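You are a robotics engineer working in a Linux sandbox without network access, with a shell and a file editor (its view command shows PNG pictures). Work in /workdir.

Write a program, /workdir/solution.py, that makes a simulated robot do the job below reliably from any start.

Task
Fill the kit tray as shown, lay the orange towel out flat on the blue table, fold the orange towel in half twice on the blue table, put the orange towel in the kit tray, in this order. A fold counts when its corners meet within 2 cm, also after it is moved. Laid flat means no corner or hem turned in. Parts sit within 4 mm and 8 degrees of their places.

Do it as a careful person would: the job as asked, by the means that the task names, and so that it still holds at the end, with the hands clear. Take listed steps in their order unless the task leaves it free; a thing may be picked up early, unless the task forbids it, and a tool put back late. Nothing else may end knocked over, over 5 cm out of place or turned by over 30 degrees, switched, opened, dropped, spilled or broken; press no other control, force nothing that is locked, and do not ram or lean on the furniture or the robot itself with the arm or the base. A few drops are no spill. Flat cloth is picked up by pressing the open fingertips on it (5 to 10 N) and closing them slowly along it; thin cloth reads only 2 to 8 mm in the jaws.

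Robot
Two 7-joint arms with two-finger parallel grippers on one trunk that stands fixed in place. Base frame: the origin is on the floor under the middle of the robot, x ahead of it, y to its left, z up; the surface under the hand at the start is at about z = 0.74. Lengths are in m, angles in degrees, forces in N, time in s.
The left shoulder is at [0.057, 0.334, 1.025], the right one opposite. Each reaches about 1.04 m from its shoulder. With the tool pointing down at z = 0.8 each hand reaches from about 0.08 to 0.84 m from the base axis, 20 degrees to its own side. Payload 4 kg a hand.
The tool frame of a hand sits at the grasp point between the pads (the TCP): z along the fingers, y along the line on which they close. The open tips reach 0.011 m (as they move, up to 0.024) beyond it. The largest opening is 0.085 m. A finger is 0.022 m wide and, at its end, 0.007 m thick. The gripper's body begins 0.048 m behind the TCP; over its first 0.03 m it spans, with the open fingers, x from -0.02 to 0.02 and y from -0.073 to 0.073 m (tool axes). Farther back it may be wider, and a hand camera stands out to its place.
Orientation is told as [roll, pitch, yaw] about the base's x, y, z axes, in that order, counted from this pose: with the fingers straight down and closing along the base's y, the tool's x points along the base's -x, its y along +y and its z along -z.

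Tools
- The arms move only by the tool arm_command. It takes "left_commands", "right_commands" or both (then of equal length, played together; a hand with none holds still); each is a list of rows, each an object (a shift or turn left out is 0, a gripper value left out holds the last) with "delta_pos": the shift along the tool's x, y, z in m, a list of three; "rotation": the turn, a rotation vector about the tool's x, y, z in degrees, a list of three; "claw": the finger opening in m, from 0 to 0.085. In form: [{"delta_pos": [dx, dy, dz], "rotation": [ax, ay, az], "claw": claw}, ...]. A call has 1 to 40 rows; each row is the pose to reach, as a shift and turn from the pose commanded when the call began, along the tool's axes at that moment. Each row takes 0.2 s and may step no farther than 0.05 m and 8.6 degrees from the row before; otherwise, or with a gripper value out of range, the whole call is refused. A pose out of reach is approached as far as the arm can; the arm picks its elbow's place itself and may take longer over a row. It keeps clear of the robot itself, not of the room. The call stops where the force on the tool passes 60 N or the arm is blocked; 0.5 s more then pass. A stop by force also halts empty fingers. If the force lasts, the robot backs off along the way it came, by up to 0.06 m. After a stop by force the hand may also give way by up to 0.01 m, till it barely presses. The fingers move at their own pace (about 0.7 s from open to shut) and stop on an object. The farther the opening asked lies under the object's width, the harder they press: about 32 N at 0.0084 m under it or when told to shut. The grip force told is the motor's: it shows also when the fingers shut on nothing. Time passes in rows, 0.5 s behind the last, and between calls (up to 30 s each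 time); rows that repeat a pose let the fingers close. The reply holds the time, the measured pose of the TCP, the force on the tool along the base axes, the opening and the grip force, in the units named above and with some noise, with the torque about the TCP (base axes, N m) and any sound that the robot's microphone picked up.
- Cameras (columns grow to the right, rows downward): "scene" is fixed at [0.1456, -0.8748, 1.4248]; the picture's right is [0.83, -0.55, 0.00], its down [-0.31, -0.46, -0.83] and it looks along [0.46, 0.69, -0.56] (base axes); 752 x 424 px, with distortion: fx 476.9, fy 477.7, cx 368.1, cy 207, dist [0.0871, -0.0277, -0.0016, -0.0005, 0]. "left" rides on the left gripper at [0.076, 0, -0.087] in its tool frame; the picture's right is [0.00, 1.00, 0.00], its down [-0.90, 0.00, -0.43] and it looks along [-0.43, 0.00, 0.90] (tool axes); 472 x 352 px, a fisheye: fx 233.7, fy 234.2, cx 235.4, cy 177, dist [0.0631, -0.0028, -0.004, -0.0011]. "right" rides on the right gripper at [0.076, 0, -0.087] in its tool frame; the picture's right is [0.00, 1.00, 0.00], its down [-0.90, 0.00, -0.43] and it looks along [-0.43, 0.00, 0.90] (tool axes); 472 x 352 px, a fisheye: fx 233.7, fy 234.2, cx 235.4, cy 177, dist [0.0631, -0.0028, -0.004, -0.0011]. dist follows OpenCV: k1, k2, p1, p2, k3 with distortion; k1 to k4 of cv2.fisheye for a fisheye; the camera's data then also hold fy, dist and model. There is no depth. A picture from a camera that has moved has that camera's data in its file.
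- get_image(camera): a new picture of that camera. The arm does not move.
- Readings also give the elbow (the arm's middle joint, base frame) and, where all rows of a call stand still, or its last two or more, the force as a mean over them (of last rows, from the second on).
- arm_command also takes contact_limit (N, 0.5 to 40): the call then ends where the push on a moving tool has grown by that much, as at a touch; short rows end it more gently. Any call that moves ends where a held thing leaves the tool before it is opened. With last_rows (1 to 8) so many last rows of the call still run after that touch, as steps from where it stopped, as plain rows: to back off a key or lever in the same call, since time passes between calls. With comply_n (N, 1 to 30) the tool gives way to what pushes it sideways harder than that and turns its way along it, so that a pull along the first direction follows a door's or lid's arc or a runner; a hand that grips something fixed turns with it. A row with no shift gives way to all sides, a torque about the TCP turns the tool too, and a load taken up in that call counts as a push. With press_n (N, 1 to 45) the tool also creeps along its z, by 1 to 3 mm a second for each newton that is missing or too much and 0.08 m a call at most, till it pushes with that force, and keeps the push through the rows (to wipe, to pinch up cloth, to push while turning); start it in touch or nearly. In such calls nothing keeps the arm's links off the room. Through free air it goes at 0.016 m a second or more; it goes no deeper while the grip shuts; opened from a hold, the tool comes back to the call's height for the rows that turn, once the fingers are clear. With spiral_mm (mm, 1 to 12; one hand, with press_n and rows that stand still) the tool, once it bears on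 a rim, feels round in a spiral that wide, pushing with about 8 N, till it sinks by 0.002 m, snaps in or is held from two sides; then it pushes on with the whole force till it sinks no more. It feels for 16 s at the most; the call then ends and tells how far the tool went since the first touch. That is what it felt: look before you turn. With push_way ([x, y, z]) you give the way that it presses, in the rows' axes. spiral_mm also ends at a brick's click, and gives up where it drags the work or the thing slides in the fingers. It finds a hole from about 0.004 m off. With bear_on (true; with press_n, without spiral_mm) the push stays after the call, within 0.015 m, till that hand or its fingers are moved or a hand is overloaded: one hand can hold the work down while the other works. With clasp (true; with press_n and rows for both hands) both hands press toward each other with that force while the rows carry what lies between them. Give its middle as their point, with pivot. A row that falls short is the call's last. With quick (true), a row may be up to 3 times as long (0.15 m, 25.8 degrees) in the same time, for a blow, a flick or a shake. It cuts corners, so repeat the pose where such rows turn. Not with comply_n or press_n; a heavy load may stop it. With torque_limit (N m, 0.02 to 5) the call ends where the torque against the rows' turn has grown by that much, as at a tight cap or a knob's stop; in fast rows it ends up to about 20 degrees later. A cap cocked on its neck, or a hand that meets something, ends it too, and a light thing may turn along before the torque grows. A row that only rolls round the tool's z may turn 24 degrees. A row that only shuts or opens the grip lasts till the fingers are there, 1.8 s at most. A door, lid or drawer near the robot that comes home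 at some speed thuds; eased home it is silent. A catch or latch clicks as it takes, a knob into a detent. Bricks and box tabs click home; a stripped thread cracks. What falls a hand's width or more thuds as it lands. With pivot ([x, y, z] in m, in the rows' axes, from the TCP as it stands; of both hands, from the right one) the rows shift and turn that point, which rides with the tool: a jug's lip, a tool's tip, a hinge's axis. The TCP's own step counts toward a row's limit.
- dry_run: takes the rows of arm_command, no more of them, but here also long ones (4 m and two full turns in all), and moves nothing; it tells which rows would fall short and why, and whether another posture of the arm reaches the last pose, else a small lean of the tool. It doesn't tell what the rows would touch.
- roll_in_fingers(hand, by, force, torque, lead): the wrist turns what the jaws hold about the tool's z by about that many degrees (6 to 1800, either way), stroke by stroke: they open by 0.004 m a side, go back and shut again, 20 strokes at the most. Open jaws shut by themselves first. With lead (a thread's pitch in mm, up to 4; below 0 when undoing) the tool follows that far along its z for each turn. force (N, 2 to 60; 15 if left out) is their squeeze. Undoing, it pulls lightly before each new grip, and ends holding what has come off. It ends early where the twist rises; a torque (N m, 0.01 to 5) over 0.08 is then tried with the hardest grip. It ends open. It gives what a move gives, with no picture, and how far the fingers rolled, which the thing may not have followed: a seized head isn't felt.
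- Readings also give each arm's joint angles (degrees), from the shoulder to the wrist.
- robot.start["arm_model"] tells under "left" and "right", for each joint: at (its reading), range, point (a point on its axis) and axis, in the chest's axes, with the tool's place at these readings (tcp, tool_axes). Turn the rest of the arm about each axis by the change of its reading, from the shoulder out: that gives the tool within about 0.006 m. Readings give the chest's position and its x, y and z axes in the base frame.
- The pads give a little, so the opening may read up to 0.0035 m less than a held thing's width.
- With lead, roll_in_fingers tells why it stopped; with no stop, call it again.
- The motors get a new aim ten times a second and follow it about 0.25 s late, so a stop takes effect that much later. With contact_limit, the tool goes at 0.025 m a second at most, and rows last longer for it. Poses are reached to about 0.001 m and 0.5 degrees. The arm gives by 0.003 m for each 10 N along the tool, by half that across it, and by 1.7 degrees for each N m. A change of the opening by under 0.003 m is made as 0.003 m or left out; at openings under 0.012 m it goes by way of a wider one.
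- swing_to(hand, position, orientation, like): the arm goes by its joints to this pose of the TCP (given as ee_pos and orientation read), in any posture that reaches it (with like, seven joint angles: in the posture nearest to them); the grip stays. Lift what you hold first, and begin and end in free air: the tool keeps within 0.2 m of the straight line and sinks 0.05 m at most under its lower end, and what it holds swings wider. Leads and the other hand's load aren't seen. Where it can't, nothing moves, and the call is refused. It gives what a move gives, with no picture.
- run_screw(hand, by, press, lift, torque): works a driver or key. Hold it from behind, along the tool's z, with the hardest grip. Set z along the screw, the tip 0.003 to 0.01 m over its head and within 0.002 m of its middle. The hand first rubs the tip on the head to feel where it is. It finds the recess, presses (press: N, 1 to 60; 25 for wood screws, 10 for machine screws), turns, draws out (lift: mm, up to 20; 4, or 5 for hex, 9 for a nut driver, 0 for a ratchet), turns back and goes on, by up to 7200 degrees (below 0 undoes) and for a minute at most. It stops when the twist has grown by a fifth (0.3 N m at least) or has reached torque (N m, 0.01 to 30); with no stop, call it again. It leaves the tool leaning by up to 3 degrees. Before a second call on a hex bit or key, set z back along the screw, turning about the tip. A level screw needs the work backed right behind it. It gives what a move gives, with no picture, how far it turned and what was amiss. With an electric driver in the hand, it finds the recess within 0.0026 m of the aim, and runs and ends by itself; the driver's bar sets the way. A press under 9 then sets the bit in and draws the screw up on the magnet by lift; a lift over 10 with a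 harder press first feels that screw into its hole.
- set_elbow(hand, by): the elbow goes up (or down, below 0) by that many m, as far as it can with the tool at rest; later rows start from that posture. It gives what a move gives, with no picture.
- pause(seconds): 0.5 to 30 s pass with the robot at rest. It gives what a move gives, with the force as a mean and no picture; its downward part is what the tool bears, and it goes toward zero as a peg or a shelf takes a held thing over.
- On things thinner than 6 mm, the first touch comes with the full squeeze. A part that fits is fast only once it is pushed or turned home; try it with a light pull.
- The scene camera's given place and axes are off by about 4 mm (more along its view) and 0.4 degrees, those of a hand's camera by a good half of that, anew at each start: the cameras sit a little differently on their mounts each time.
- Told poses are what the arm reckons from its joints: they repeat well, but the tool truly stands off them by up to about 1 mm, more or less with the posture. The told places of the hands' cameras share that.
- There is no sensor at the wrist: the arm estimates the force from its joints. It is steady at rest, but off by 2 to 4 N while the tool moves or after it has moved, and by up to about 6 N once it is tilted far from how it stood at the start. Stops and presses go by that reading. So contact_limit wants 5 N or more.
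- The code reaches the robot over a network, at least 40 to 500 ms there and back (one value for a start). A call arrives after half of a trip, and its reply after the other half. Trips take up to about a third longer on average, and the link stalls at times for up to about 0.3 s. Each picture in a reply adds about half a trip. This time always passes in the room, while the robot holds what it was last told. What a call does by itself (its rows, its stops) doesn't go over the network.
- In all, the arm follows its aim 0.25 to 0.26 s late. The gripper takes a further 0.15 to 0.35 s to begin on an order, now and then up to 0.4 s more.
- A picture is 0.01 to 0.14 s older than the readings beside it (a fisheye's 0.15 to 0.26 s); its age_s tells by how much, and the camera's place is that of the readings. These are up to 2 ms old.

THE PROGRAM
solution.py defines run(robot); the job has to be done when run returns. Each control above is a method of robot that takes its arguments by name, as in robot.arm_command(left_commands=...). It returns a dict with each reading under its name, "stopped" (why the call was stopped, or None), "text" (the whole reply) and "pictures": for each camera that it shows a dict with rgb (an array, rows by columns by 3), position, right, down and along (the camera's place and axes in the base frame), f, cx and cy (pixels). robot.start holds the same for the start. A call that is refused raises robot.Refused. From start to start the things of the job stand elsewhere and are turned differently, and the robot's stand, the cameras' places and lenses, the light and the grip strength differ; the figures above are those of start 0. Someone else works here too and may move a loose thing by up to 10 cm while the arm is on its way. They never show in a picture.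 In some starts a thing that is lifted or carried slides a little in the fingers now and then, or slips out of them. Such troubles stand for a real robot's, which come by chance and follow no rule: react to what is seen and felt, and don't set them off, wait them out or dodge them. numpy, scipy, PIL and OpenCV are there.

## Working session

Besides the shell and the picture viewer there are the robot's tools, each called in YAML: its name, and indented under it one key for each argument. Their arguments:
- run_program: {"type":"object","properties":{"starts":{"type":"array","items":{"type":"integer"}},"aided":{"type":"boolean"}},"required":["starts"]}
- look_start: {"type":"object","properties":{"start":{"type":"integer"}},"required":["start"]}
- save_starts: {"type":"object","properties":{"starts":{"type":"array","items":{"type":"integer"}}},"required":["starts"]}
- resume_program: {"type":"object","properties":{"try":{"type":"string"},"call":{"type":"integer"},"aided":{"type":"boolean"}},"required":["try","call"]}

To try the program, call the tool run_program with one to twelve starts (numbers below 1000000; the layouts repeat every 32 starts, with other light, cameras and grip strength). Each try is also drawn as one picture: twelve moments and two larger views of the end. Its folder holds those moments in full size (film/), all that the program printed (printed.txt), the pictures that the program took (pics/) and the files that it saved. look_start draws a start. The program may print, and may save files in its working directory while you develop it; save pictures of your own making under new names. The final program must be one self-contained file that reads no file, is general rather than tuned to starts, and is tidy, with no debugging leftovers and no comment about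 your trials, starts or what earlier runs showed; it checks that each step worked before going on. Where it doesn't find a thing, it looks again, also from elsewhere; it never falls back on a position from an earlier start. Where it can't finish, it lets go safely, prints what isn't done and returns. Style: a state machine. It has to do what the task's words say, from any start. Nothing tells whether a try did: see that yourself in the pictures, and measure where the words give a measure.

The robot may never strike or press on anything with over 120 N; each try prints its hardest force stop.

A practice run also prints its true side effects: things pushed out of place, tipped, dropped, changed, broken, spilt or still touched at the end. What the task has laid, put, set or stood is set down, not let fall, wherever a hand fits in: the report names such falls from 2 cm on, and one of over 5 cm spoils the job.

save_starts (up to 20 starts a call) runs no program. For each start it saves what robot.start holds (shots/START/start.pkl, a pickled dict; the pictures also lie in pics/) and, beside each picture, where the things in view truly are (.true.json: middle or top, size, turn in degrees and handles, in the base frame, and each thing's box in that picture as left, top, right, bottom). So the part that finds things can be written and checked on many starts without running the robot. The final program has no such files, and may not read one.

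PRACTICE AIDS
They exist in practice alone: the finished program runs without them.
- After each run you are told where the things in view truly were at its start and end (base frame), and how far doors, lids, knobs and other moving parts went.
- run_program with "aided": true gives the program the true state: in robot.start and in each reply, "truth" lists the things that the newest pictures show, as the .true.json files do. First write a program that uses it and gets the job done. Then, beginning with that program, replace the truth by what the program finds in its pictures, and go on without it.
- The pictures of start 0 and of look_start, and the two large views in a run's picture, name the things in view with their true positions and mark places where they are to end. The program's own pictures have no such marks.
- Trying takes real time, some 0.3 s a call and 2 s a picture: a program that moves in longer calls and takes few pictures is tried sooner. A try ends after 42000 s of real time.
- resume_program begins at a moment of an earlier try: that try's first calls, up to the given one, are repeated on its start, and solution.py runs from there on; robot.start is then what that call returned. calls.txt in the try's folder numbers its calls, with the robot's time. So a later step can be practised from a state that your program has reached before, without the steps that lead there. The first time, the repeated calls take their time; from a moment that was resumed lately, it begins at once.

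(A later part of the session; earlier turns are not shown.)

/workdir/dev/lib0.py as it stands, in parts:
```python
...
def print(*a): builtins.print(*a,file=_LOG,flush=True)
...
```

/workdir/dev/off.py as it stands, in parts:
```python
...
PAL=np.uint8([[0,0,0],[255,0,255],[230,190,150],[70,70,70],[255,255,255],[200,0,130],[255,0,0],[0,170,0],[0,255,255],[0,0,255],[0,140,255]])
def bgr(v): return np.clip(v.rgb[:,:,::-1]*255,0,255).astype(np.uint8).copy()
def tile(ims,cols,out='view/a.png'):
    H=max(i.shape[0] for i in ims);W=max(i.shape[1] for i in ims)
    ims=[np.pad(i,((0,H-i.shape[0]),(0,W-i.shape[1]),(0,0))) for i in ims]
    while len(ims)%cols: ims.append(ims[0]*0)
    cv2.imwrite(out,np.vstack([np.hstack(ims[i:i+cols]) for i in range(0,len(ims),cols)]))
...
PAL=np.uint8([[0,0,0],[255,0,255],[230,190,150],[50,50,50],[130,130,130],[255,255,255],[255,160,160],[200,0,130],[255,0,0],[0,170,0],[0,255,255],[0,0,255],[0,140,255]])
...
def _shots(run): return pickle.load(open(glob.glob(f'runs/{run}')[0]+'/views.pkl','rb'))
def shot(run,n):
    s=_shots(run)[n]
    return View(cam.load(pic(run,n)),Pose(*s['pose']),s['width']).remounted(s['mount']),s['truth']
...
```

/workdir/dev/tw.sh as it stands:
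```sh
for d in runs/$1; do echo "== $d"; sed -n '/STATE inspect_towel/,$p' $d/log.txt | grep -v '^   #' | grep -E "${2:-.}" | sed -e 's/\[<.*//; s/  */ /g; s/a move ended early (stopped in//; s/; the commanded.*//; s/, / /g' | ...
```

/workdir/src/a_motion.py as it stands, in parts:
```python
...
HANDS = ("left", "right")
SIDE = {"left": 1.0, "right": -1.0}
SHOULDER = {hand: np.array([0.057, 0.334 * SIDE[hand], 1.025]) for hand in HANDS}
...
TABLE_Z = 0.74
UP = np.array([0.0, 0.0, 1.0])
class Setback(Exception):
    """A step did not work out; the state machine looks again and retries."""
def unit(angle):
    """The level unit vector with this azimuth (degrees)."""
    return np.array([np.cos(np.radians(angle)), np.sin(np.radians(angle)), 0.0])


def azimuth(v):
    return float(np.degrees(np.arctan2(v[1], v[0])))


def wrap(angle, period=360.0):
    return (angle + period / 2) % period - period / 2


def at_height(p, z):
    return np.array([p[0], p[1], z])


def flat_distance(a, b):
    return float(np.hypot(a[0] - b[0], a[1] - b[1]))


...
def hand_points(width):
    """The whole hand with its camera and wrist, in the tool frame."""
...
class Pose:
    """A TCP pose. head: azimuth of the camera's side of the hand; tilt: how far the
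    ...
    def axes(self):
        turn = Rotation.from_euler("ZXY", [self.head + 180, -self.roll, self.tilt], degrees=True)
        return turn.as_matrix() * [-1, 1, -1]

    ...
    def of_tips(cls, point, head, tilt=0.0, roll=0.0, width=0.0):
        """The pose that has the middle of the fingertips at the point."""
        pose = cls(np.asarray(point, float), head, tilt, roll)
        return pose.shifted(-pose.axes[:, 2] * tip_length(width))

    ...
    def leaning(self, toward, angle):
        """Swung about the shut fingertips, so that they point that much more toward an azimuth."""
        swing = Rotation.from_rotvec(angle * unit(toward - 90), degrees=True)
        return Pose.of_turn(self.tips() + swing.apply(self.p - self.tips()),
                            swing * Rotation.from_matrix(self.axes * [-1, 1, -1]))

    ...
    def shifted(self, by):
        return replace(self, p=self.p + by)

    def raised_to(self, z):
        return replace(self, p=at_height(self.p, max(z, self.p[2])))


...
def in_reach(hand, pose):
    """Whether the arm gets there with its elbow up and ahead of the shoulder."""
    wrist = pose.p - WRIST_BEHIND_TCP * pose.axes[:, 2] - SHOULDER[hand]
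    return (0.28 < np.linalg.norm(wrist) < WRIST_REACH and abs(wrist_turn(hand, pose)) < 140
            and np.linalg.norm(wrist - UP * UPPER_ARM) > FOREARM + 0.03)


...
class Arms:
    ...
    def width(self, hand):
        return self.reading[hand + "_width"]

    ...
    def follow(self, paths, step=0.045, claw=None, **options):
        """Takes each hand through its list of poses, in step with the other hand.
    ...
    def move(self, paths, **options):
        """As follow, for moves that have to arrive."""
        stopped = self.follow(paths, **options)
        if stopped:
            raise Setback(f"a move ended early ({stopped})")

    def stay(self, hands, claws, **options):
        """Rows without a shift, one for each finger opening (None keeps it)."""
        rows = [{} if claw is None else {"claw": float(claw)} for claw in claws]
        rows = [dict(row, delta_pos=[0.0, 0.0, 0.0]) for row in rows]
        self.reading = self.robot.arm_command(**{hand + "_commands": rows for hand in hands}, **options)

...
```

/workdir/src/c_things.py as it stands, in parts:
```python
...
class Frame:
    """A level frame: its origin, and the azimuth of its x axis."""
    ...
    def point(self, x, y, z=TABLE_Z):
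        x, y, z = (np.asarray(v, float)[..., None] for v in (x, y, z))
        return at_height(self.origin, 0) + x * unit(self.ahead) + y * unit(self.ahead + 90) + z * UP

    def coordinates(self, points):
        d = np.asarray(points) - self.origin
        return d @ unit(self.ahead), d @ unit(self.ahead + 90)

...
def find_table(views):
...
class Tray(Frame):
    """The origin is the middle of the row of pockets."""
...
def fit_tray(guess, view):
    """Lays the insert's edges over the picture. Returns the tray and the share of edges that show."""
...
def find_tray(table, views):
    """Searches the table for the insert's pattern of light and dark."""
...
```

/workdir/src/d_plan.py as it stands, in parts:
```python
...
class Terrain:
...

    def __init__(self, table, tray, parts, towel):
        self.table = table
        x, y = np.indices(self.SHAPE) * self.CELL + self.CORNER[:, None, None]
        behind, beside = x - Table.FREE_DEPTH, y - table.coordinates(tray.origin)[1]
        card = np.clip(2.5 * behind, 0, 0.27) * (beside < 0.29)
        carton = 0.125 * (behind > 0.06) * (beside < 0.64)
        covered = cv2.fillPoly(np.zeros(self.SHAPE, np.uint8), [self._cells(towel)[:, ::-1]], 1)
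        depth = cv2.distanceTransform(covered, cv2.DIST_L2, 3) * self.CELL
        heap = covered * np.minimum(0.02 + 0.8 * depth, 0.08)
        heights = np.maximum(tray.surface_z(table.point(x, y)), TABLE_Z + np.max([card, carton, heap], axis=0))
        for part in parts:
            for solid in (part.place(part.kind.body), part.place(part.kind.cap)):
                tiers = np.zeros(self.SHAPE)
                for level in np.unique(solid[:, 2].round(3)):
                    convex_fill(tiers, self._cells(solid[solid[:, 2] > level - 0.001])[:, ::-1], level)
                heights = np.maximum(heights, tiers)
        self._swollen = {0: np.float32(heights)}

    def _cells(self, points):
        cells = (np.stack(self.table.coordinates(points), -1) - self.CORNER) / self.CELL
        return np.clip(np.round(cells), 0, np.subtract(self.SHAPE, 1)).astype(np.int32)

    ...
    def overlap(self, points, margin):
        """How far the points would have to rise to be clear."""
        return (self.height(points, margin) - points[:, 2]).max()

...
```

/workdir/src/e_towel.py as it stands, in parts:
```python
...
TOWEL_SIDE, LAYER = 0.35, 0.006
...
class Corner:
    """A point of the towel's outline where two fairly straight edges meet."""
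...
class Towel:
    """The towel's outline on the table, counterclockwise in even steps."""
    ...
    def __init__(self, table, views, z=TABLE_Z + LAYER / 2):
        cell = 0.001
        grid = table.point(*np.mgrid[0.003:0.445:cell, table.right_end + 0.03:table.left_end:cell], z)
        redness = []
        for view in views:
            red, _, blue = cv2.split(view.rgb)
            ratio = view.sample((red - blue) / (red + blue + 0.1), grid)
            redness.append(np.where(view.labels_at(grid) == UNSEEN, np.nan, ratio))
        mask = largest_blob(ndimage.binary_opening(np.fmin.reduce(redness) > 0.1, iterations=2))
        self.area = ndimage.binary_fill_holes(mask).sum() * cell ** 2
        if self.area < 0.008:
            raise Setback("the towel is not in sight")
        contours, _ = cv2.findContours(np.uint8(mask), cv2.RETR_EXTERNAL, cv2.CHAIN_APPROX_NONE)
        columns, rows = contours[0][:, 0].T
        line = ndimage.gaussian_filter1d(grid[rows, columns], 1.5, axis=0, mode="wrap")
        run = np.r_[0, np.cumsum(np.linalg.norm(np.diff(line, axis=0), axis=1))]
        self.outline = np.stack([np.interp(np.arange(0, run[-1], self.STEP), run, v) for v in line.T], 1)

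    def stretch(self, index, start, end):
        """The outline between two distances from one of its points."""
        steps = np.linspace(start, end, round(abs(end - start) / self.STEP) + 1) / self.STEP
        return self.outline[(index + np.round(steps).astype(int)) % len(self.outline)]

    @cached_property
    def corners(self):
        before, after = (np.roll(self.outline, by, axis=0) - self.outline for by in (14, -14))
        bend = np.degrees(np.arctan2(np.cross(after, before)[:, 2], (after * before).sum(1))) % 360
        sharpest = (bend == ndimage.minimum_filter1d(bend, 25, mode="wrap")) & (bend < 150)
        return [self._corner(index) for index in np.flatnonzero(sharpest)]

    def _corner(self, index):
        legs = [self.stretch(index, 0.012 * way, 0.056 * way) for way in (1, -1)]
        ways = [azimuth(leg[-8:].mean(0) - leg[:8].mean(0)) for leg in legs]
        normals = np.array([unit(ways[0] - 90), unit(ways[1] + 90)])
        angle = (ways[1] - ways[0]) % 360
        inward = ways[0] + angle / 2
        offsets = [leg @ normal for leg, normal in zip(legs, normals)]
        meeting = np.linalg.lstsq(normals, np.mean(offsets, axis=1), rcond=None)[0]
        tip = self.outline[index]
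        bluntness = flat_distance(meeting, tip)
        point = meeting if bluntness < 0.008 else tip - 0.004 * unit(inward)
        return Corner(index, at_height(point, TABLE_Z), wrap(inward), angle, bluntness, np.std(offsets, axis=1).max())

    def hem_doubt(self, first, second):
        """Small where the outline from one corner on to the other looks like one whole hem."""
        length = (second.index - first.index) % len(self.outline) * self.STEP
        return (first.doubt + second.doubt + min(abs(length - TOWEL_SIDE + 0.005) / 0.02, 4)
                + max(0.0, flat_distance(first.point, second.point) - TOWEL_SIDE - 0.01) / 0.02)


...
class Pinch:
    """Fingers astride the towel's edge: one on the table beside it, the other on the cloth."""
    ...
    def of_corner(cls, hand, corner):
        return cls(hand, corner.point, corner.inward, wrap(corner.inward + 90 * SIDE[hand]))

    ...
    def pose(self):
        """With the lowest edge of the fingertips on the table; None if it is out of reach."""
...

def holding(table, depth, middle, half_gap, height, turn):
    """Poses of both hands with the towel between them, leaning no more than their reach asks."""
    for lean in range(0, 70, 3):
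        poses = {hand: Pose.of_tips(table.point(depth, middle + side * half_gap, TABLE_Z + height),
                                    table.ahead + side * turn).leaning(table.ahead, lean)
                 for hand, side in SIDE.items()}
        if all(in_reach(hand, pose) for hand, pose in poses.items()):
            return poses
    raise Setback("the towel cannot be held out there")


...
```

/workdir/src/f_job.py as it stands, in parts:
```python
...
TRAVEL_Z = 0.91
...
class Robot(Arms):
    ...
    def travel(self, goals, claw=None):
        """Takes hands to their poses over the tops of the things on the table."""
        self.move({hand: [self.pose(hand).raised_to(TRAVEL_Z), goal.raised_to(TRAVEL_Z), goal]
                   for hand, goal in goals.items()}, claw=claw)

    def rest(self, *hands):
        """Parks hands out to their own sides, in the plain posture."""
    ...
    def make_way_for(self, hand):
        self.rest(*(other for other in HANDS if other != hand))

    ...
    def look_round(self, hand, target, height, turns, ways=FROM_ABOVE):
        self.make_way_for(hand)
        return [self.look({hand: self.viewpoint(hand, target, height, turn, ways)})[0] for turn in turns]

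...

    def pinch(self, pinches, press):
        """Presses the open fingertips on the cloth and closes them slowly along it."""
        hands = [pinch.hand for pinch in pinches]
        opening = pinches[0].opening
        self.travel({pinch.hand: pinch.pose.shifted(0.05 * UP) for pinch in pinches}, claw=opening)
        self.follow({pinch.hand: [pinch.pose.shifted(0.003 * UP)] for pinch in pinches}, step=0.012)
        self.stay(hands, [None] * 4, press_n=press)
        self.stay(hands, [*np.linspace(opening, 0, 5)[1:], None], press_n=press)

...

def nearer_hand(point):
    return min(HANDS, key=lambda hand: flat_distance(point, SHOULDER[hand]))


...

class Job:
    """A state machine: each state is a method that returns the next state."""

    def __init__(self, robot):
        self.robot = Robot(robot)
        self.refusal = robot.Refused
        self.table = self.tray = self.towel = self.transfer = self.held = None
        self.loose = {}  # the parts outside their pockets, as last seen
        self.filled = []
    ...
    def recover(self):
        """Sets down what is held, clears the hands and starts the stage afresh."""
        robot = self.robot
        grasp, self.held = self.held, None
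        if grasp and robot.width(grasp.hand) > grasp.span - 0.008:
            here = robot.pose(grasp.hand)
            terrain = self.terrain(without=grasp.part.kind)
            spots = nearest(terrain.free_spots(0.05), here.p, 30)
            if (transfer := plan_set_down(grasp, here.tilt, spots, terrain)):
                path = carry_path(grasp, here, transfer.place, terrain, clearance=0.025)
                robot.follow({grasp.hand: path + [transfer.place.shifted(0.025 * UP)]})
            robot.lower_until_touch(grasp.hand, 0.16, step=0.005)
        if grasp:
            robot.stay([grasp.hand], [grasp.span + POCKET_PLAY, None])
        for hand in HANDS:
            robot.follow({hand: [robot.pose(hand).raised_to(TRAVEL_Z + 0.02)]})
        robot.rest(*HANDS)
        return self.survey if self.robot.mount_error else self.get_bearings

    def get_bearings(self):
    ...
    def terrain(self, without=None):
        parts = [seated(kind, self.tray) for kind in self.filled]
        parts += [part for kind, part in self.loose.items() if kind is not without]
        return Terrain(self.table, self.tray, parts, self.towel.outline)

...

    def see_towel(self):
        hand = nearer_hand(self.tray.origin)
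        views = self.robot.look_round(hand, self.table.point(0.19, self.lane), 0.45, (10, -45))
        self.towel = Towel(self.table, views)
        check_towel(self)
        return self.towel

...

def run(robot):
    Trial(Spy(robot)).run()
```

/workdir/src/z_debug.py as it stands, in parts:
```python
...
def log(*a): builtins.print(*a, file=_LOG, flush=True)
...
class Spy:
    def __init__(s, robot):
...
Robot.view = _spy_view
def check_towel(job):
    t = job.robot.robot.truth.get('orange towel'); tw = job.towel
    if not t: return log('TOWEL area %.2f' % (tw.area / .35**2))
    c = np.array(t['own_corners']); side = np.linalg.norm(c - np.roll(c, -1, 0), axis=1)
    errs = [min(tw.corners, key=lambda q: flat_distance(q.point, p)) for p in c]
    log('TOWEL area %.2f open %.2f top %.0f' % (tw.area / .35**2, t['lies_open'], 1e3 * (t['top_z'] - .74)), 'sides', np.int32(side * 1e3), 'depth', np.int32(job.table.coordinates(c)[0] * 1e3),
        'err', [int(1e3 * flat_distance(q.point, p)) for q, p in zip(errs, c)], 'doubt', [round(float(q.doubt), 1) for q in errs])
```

View /workdir/view/a.png

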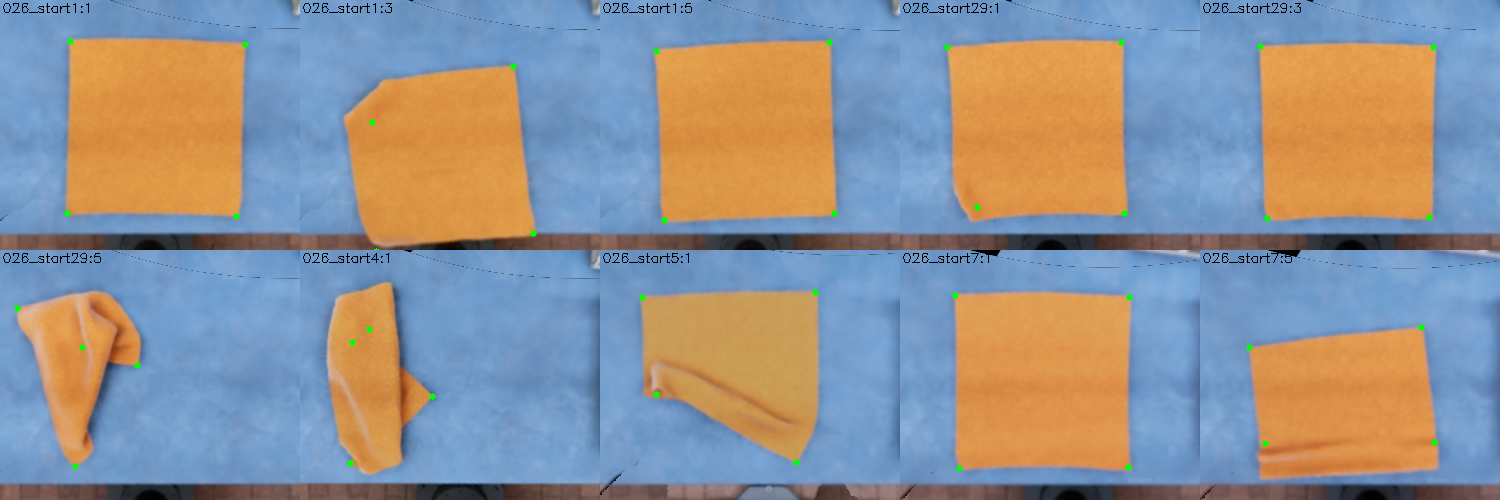

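```bash
cd /workdir
python3 - <<'E'
p='src/e_towel.py';s=open(p).read()
s=s.replace('''    def hem_doubt(''','''    @cached_property
    def box(self):
        """The corners of the smallest rectangle round the towel: near left, near right, far right, far left."""
        points = np.array([at_height(p, TABLE_Z) for p in cv2.boxPoints(cv2.minAreaRect(np.float32(self.outline[:, :2])))])
        return points[np.argsort([(azimuth(p - points.mean(0)) - self.ahead - 90) % 360 for p in points])]

    @property
    def size(self):
        """Along the table and across it."""
        return flat_distance(*self.box[:2]), flat_distance(*self.box[1:3])

    @cached_property
    def outermost(self):
        """The corners nearest to those of the box."""
        return [self._corner(np.linalg.norm(self.outline - point, axis=1).argmin()) for point in self.box]

    @property
    def is_flat(self):
        tips = self.outline[[corner.index for corner in self.outermost]]
        sides, diagonals = (np.linalg.norm(tips - np.roll(tips, by, axis=0), axis=1) for by in (1, 2))
        log("FLAT?", np.int32(sides * 1e3), np.int32(diagonals[:2] * 1e3), np.round([c.doubt for c in self.outermost], 1))
        return (self.area > 0.95 * TOWEL_SIDE ** 2 and sides.min() > 0.93 * TOWEL_SIDE
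                and diagonals.min() > 1.35 * TOWEL_SIDE and max(corner.doubt for corner in self.outermost) < 1.9)

    def hem_doubt(''').replace("        cell = 0.001\n","        self.ahead, cell = table.ahead, 0.001\n")
a=s.index("def holding(")
s=s[:a].rstrip()+'''

    def on_top(self):
        """Both fingers on the cloth, which takes up the top layer alone."""
        return replace(self, opening=0.04, gap=-0.018, slope=0.0)

    def is_possible(self, terrain):
        if not self.pose:
            return False
        points = self.pose.p + hand_points(self.opening) @ self.pose.axes.T
        return terrain.overlap(points, 0.004) < 0.006


def reaching(hand, tips, head):
    """The pose with the shut fingertips at a point, leaning no more than the arm's reach asks."""
    upright, away = Pose.of_tips(tips, wrap(head)), azimuth(tips - SHOULDER[hand])
    for lean in sorted(range(-40, 72, 4), key=abs):
        if in_reach(hand, pose := upright.leaning(away, lean)):
            return pose
    raise Setback(f"the {hand} hand cannot take the towel there")


def plan_hem(towel, terrain):
    """Pinches for the two corners most likely to end one hem, and whether that is the near hem; or None."""
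    options = []
    for first, second in itertools.permutations(towel.corners, 2):
        inward = wrap(azimuth(second.point - first.point) + 90 - towel.ahead)
        is_near = abs(inward) < 90
        doubt = towel.hem_doubt(first, second)
        pinches = [Pinch.of_corner(*choice) for choice in zip(HANDS, (first, second) if is_near else (second, first))]
        if (doubt < 9 and abs(wrap(inward, 180)) < 50 and flat_distance(first.point, second.point) > 0.22
                and all(pinch.is_possible(terrain) for pinch in pinches)):
            options.append((doubt, pinches, is_near))
    log("HEM", sorted((round(float(o[0]), 1), bool(o[2])) for o in options)[:2])
    return min(options, key=lambda option: option[0])[1:] if options else None


def plan_single_pinch(towel, terrain):
    """A pinch of the clearest corner that a hand gets at, or else of the middle."""
    middle = Corner(0, towel.outline.mean(0), towel.ahead + 90, 180, 0, 0)
    for corner in [*sorted(towel.corners, key=lambda corner: corner.doubt), middle]:
        hands = sorted(HANDS, key=lambda hand: flat_distance(corner.point, SHOULDER[hand]))
        for hand in hands:
            bearing = azimuth(corner.point - SHOULDER[hand])
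            pinch = Pinch(hand, corner.point, corner.inward, bearing + wrap(corner.inward + 90 - bearing, 180))
            if pinch.is_possible(terrain):
                return pinch
    raise Setback("no hand gets at the towel")


def fold_path(pinch, goal, rise, yaw=0.0, last_roll=0.0):
    """An arch for the fingertips, from the pinch to the goal."""
    start, first = pinch.middle + 0.007 * UP, pinch.pose
    for share in np.linspace(0, 1, 23)[1:]:
        progress = (1 - np.cos(np.pi * share)) / 4 + share / 2
        tips = start + progress * (goal - start) + rise * np.sin(np.pi * share) * UP
        yield Pose.of_tips(tips, first.head + share * yaw, (1 - share) * first.tilt,
                           first.roll + share * (last_roll - first.roll))
'''
open(p,'w').write(s)

p='src/d_plan.py';s=open(p).read()
s=s.replace("def __init__(self, table, tray, parts, towel):","def __init__(self, table, tray, parts, heaps):").replace("[self._cells(towel)[:, ::-1]], 1)","[self._cells(heap)[:, ::-1] for heap in heaps], 1)")
open(p,'w').write(s)

p='src/f_job.py';s=open(p).read()
s=s.replace("parts, self.towel.outline)","parts, [self.towel.outline] if self.wanted else [])")
a=s.index("    def pinch(self"); b=s.index("def nearer_hand")
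s=s[:a]+'''    def pinch(self, pinches, press=7):
        """Presses the open fingertips on the cloth and closes them slowly along it."""
        hands = [pinch.hand for pinch in pinches]
        opening = pinches[0].opening
        self.travel({pinch.hand: pinch.pose.shifted(0.025 * UP) for pinch in pinches}, claw=opening)
        self.follow({pinch.hand: [pinch.pose.shifted(0.003 * UP)] for pinch in pinches}, step=0.005, contact_limit=12)
        self.stay(hands, [None] * 4, press_n=press)
        self.stay(hands, [*np.arange(opening - 0.01, 0.004, -0.01), 0, None], press_n=press)
        log("GRIP", [self.width(hand) for hand in hands])

    def hands_with_cloth(self):
        return [hand for hand in HANDS if 0.0012 < self.width(hand) < 0.03]

    def carry_cloth(self, paths, step=0.03):
        self.move(paths, step=step)
        if not set(paths) <= set(self.hands_with_cloth()):
            raise Setback("the towel has slipped out")

    def release_cloth(self, outward, opening, sweep):
        """Opens the fingers, and draws each hand off the cloth toward its azimuth and up."""
        self.stay(outward, [opening])
        self.move({hand: [self.pose(hand).shifted(sweep * unit(way)),
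                          self.pose(hand).shifted((sweep + 0.025) * unit(way) + 0.07 * UP)]
                   for hand, way in outward.items()}, step=0.015)


'''+s[b:]
s=s.replace('''        for hand in HANDS:
            robot.follow({hand: [robot.pose(hand).raised_to(TRAVEL_Z + 0.02)]})
        robot.rest(*HANDS)
        return self.survey if self.robot.mount_error else self.get_bearings
''','''        if not self.wanted and (holders := robot.hands_with_cloth()):
            return self.trail_towel
        for hand in HANDS:
            robot.follow({hand: [robot.pose(hand).raised_to(TRAVEL_Z + 0.02)]})
        robot.rest(*HANDS)
        if not self.robot.mount_error:
            return self.get_bearings
        return self.survey if self.wanted else self.inspect_towel
''')
a=s.index("    def see_towel"); b=s.index("def run(robot)")
s=s[:a]+'''    def see_towel(self, layers=1, target=None, height=0.45):
        target = self.table.point(0.19, self.lane) if target is None else target
        views = self.robot.look_round(nearer_hand(self.tray.origin), target, height, (10, -45))
        self.towel = Towel(self.table, views, TABLE_Z + layers * LAYER / 2)
        check_towel(self, layers)
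        return self.towel

    def inspect_towel(self):
        return self.fold_once if self.see_towel().is_flat else self.spread_towel

    def take_one_layer(self, pinches):
        robot = self.robot
        robot.pinch(pinches)
        again = [pinch.on_top() for pinch in pinches if robot.width(pinch.hand) > 0.0062 and pinch.on_top().pose]
        if again:
            robot.release_cloth({pinch.hand: pinch.inward + 180 for pinch in again}, 0.05, 0.0)
            robot.pinch(again, press=5)
        robot.carry_cloth({pinch.hand: [robot.pose(pinch.hand).shifted(0.08 * UP)] for pinch in pinches})

    def spread_towel(self):
        """Lifts the towel by the ends of a hem, draws it taut, and lays it down toward the robot."""
        robot, table = self.robot, self.table
        hem = plan_hem(self.towel, self.terrain())
        if not hem:
            pinch = plan_single_pinch(self.towel, self.terrain())
            robot.make_way_for(pinch.hand)
            self.take_one_layer([pinch])
            return self.trail_towel
        pinches, is_near = hem
        self.take_one_layer(pinches)

        def paths(half_gap, stations):
            return {hand: [reaching(hand, table.point(depth, self.lane + side * half_gap, TABLE_Z + height),
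                                    table.ahead + side * turn) for depth, height, turn in stations]
                    for hand, side in SIDE.items()}

        turn, last_turn = (45, 45) if is_near else (-45, -135)
        robot.carry_cloth(paths(0.13, [(0.3, HANGING_HEIGHT, turn), (0.42, HANGING_HEIGHT, turn)]))
        robot.follow({hand: [robot.pose(hand).shifted(0.021 * side * unit(table.ahead + 90))]
                      for hand, side in SIDE.items()}, step=0.002, contact_limit=5)
        half_gap = flat_distance(*(robot.pose(hand).tips() for hand in HANDS)) / 2
        log("GAP %.3f" % half_gap, robot.width("left"), robot.width("right"))
        robot.carry_cloth(paths(half_gap, [(depth, height, np.interp(depth, (0.09, 0.32), (last_turn, turn)))
                                           for depth, height in LAYING_PATH]))
        robot.release_cloth({hand: table.ahead + 135 * side for hand, side in SIDE.items()}, 0.05, 0.04)
        return self.inspect_towel

    def trail_towel(self):
        """Lets the towel hang from one hand and draws it out along the table, which brings a hem to light."""
        robot, table = self.robot, self.table
        hand, *others = robot.hands_with_cloth()
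        if others:
            robot.stay(others, [0.05])
        here = robot.pose(hand)
        robot.carry_cloth({hand: [reaching(hand, here.tips() + 0.05 * UP, here.head)]})
        robot.make_way_for(hand)
        side = SIDE[hand]
        robot.carry_cloth({hand: [reaching(hand, table.point(0.2, self.lane + 0.03 + side * along, TABLE_Z + height),
                                           table.ahead) for along, height in TRAILING_PATH]})
        robot.release_cloth({hand: table.ahead - 90 * side}, 0.05, 0.03)
        return self.inspect_towel

    def fold_once(self):
        """Lays the far corners on the near ones."""
        robot = self.robot
        near_left, near_right, far_right, far_left = self.towel.outermost
        leftward = azimuth(near_left.point - near_right.point)
        pinches = [Pinch.of_corner("left", far_left), Pinch.of_corner("right", far_right)]
        if not all(pinch.pose for pinch in pinches):
            return self.spread_towel
        robot.pinch(pinches)
        outward = {"left": leftward + 45, "right": leftward + 135}
        goals = {hand: corner.point - self.SHORT1 * unit(outward[hand]) + self.SKEW * unit(leftward) + 0.016 * UP
                 for hand, corner in zip(HANDS, (near_left, near_right))}
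        robot.carry_cloth({pinch.hand: fold_path(pinch, goals[pinch.hand], 0.12, -90 * SIDE[pinch.hand])
                           for pinch in pinches})
        robot.release_cloth(outward, 0.06, self.SWEEP1)
        return self.fold_again

    SHORT1, SKEW, SWEEP1, SHORT2 = 0.034, 0.011, 0.0, 0.06

    def edge_of_fold(self, side):
        """Where the folded towel is taken: on its left or right edge, a little nearer than the middle."""
        corner = self.towel.outermost[0 if side == "left" else 1]
        way = -SIDE[side]
        return at_height(self.towel.stretch(corner.index, 0.06 * way, 0.08 * way).mean(0), TABLE_Z)

    def fold_again(self):
        """Takes both layers at the right edge and lays them on the left one."""
        robot, hand = self.robot, "right"
        towel = self.see_towel(2, self.towel.box.mean(0) - 0.09 * unit(self.table.ahead), 0.33)
        leftward = azimuth(towel.box[0] - towel.box[1])
        pinch = Pinch(hand, self.edge_of_fold("right"), leftward, leftward - 90, 0.055, 0.007, 9)
        robot.pinch([pinch], press=10)
        goal = self.edge_of_fold("left") - self.SHORT2 * unit(leftward) + 0.028 * UP
        robot.carry_cloth({hand: fold_path(pinch, goal, 0.10, last_roll=-25)})
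        robot.release_cloth({hand: leftward}, 0.07, 0.0)
        return self.stow_towel

    def stow_towel(self):
        """Takes all four layers at the open edge, and lays the towel into the tray, spine first."""
        robot, hand, tray = self.robot, "right", self.tray
        towel = self.see_towel(4, self.towel.box.mean(0) + 0.09 * unit(self.table.ahead + 90), 0.26)
        leftward = azimuth(towel.box[0] - towel.box[1])
        pinch = Pinch(hand, self.edge_of_fold("left"), leftward + 180, leftward - 90, 0.08, 0.004, 12)
        robot.pinch([pinch], press=8)
        x = (Tray.NEAR_END - Tray.INSERT_HALF_DEPTH) / 2 + (pinch.edge - towel.box.mean(0)) @ unit(leftward - 90)
        path = [Pose.of_tips(pinch.middle - 0.1 * unit(leftward) + 0.19 * UP, pinch.head)]
        path += [Pose.of_tips(tray.point(x, y, TABLE_Z + height), tray.ahead, 0, roll)
                 for y, height, roll in STOWING_PATH]
        robot.carry_cloth({hand: path}, step=0.018)
        robot.stay([hand], [0.075])
        robot.move({hand: [robot.pose(hand).shifted(0.08 * UP)]}, step=0.02)
        return self.check_stowed

    def check_stowed(self):
        self.see_towel(5, self.tray.point(-0.16, 0.0), 0.26)
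        return self.finish

    def finish(self):
        self.robot.rest(*HANDS)


'''+s[b:]
s=s.replace('''class Job:''','''HANGING_HEIGHT = 0.365
# Depth on the table and height of the fingertips: the low hem is dragged first, so that it trails.
LAYING_PATH = (0.42, 0.315), (0.32, 0.285), (0.19, 0.17), (0.09, 0.05), (0.05, 0.01)
# Place along the table and height of the fingertips.
TRAILING_PATH = (0.1, 0.45), (0.25, 0.48), (0.25, 0.42), (0.13, 0.37), (-0.17, 0.07), (-0.25, 0.012)
# Place across the tray, height of the fingertips and the hand's roll.
STOWING_PATH = *[(-0.09, 0.19, 0)] * 4, (-0.08, 0.145, 0), (0.05, 0.014, -18)


class Job:''')
open(p,'w').write(s)
p='src/z_debug.py';s=open(p).read()
s=s[:s.index("def check_towel")]+'''def check_towel(job, layers):
    t = job.robot.robot.truth.get('orange towel'); tw = job.towel
    log('TABLE', *job.table.origin[:2], job.table.ahead, job.lane)
    head = 'TOWEL%d area %.2f size %.0f %.0f' % (layers, tw.area / .35**2, *np.multiply(tw.size, 1e3))
    if not t: return log(head)
    c = np.array(t['own_corners']); side = np.linalg.norm(c - np.roll(c, -1, 0), axis=1)
    if layers == 1:
        job.order = [np.linalg.norm(c - p, axis=1).argmin() for p in tw.box]
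        return log(head, 'open %.2f top %.0f' % (t['lies_open'], 1e3 * (t['top_z'] - .74)), 'sides', np.int32(side * 1e3))
    c = c[job.order]; f = azimuth(tw.box[0] - tw.box[1]) - 90
    off = lambda i, j: '(%.0f %.0f)' % tuple(1e3 * np.array(Frame(c[j], f).coordinates(c[i])))
    if layers == 2: log(head, 'L', off(3, 0), 'R', off(2, 1), 'top %.0f' % (1e3 * (t['top_z'] - .74)))
    else: log(head, off(3, 0), off(2, 0), off(1, 0), 'MAX %.0f' % (1e3 * max(flat_distance(a, b) for a in c for b in c)), 'z', np.int32(1e3 * (c[[0, 3, 2, 1], 2] - .74)))
'''
open(p,'w').write(s)
E
cat > src/z_trial.py <<'E'
class Trial(Job):
    cycles = 0
    def finish(s):
        s.cycles += 1
        return s.spread_towel if s.cycles < 2 else Job.finish(s)
    looks = 0
    def inspect_towel(s):
        s.looks += 1
        return Job.inspect_towel(s) if s.looks < 10 else None
E
sh build.sh; grep -B3 "out of reach)" runs/026_start7/log.txt | cut -c1-330 | head -4; cat > /tmp/t3.py <<'E'
exec(open('dev/off.py').read())
run='026_start7'; ns=sorted(_shots(run)); vs=[shot(run,n)[0] for n in ns[:2]]
tb=find_table(vs); print(tb, find_tray(tb,vs)); print([fit_tray(Tray(np.array([.702,-.345,.74]),0),v)[1] for v in vs])
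tile([bgr(v) for v in vs]+[PAL[vs[1].labels]],3)
E
rm -f view/a.png; python3 /tmp/t3.py
```

```text
STATE carry_part
CARRY 50 [0.011 0.011 0.011 0.011 0.011 0.011 0.011 0.011 0.034 0.011 0.011 0.011 0.011 0.011 0.011 0.05  0.05 ]
   #101 229.8 l [0.4621, 0.4863, 0.8257] [-0.1, 40.3, -159.5] F [-1.3, 1.9, -4.0] w 0.0363 42.1 q [-68, 76, -85, 145, -54, -83, 76]  ['left hand out of reach, approached as far as the arm can: row 5 (row 5: joint 4 at its end (1 is at the shoulder); short by 0.011 m and 1.0 degrees)']
SETBACK a move ended early (out of reach)
Table(origin=array([-0.0051,  0.624 , -0.    ]), ahead=-89.53037298031035, right_end=np.float64(0.3620861972549161), left_end=np.float64(0.9810817970532516)) None
[np.float64(0.3569682151589242), np.float64(1.0)]
```

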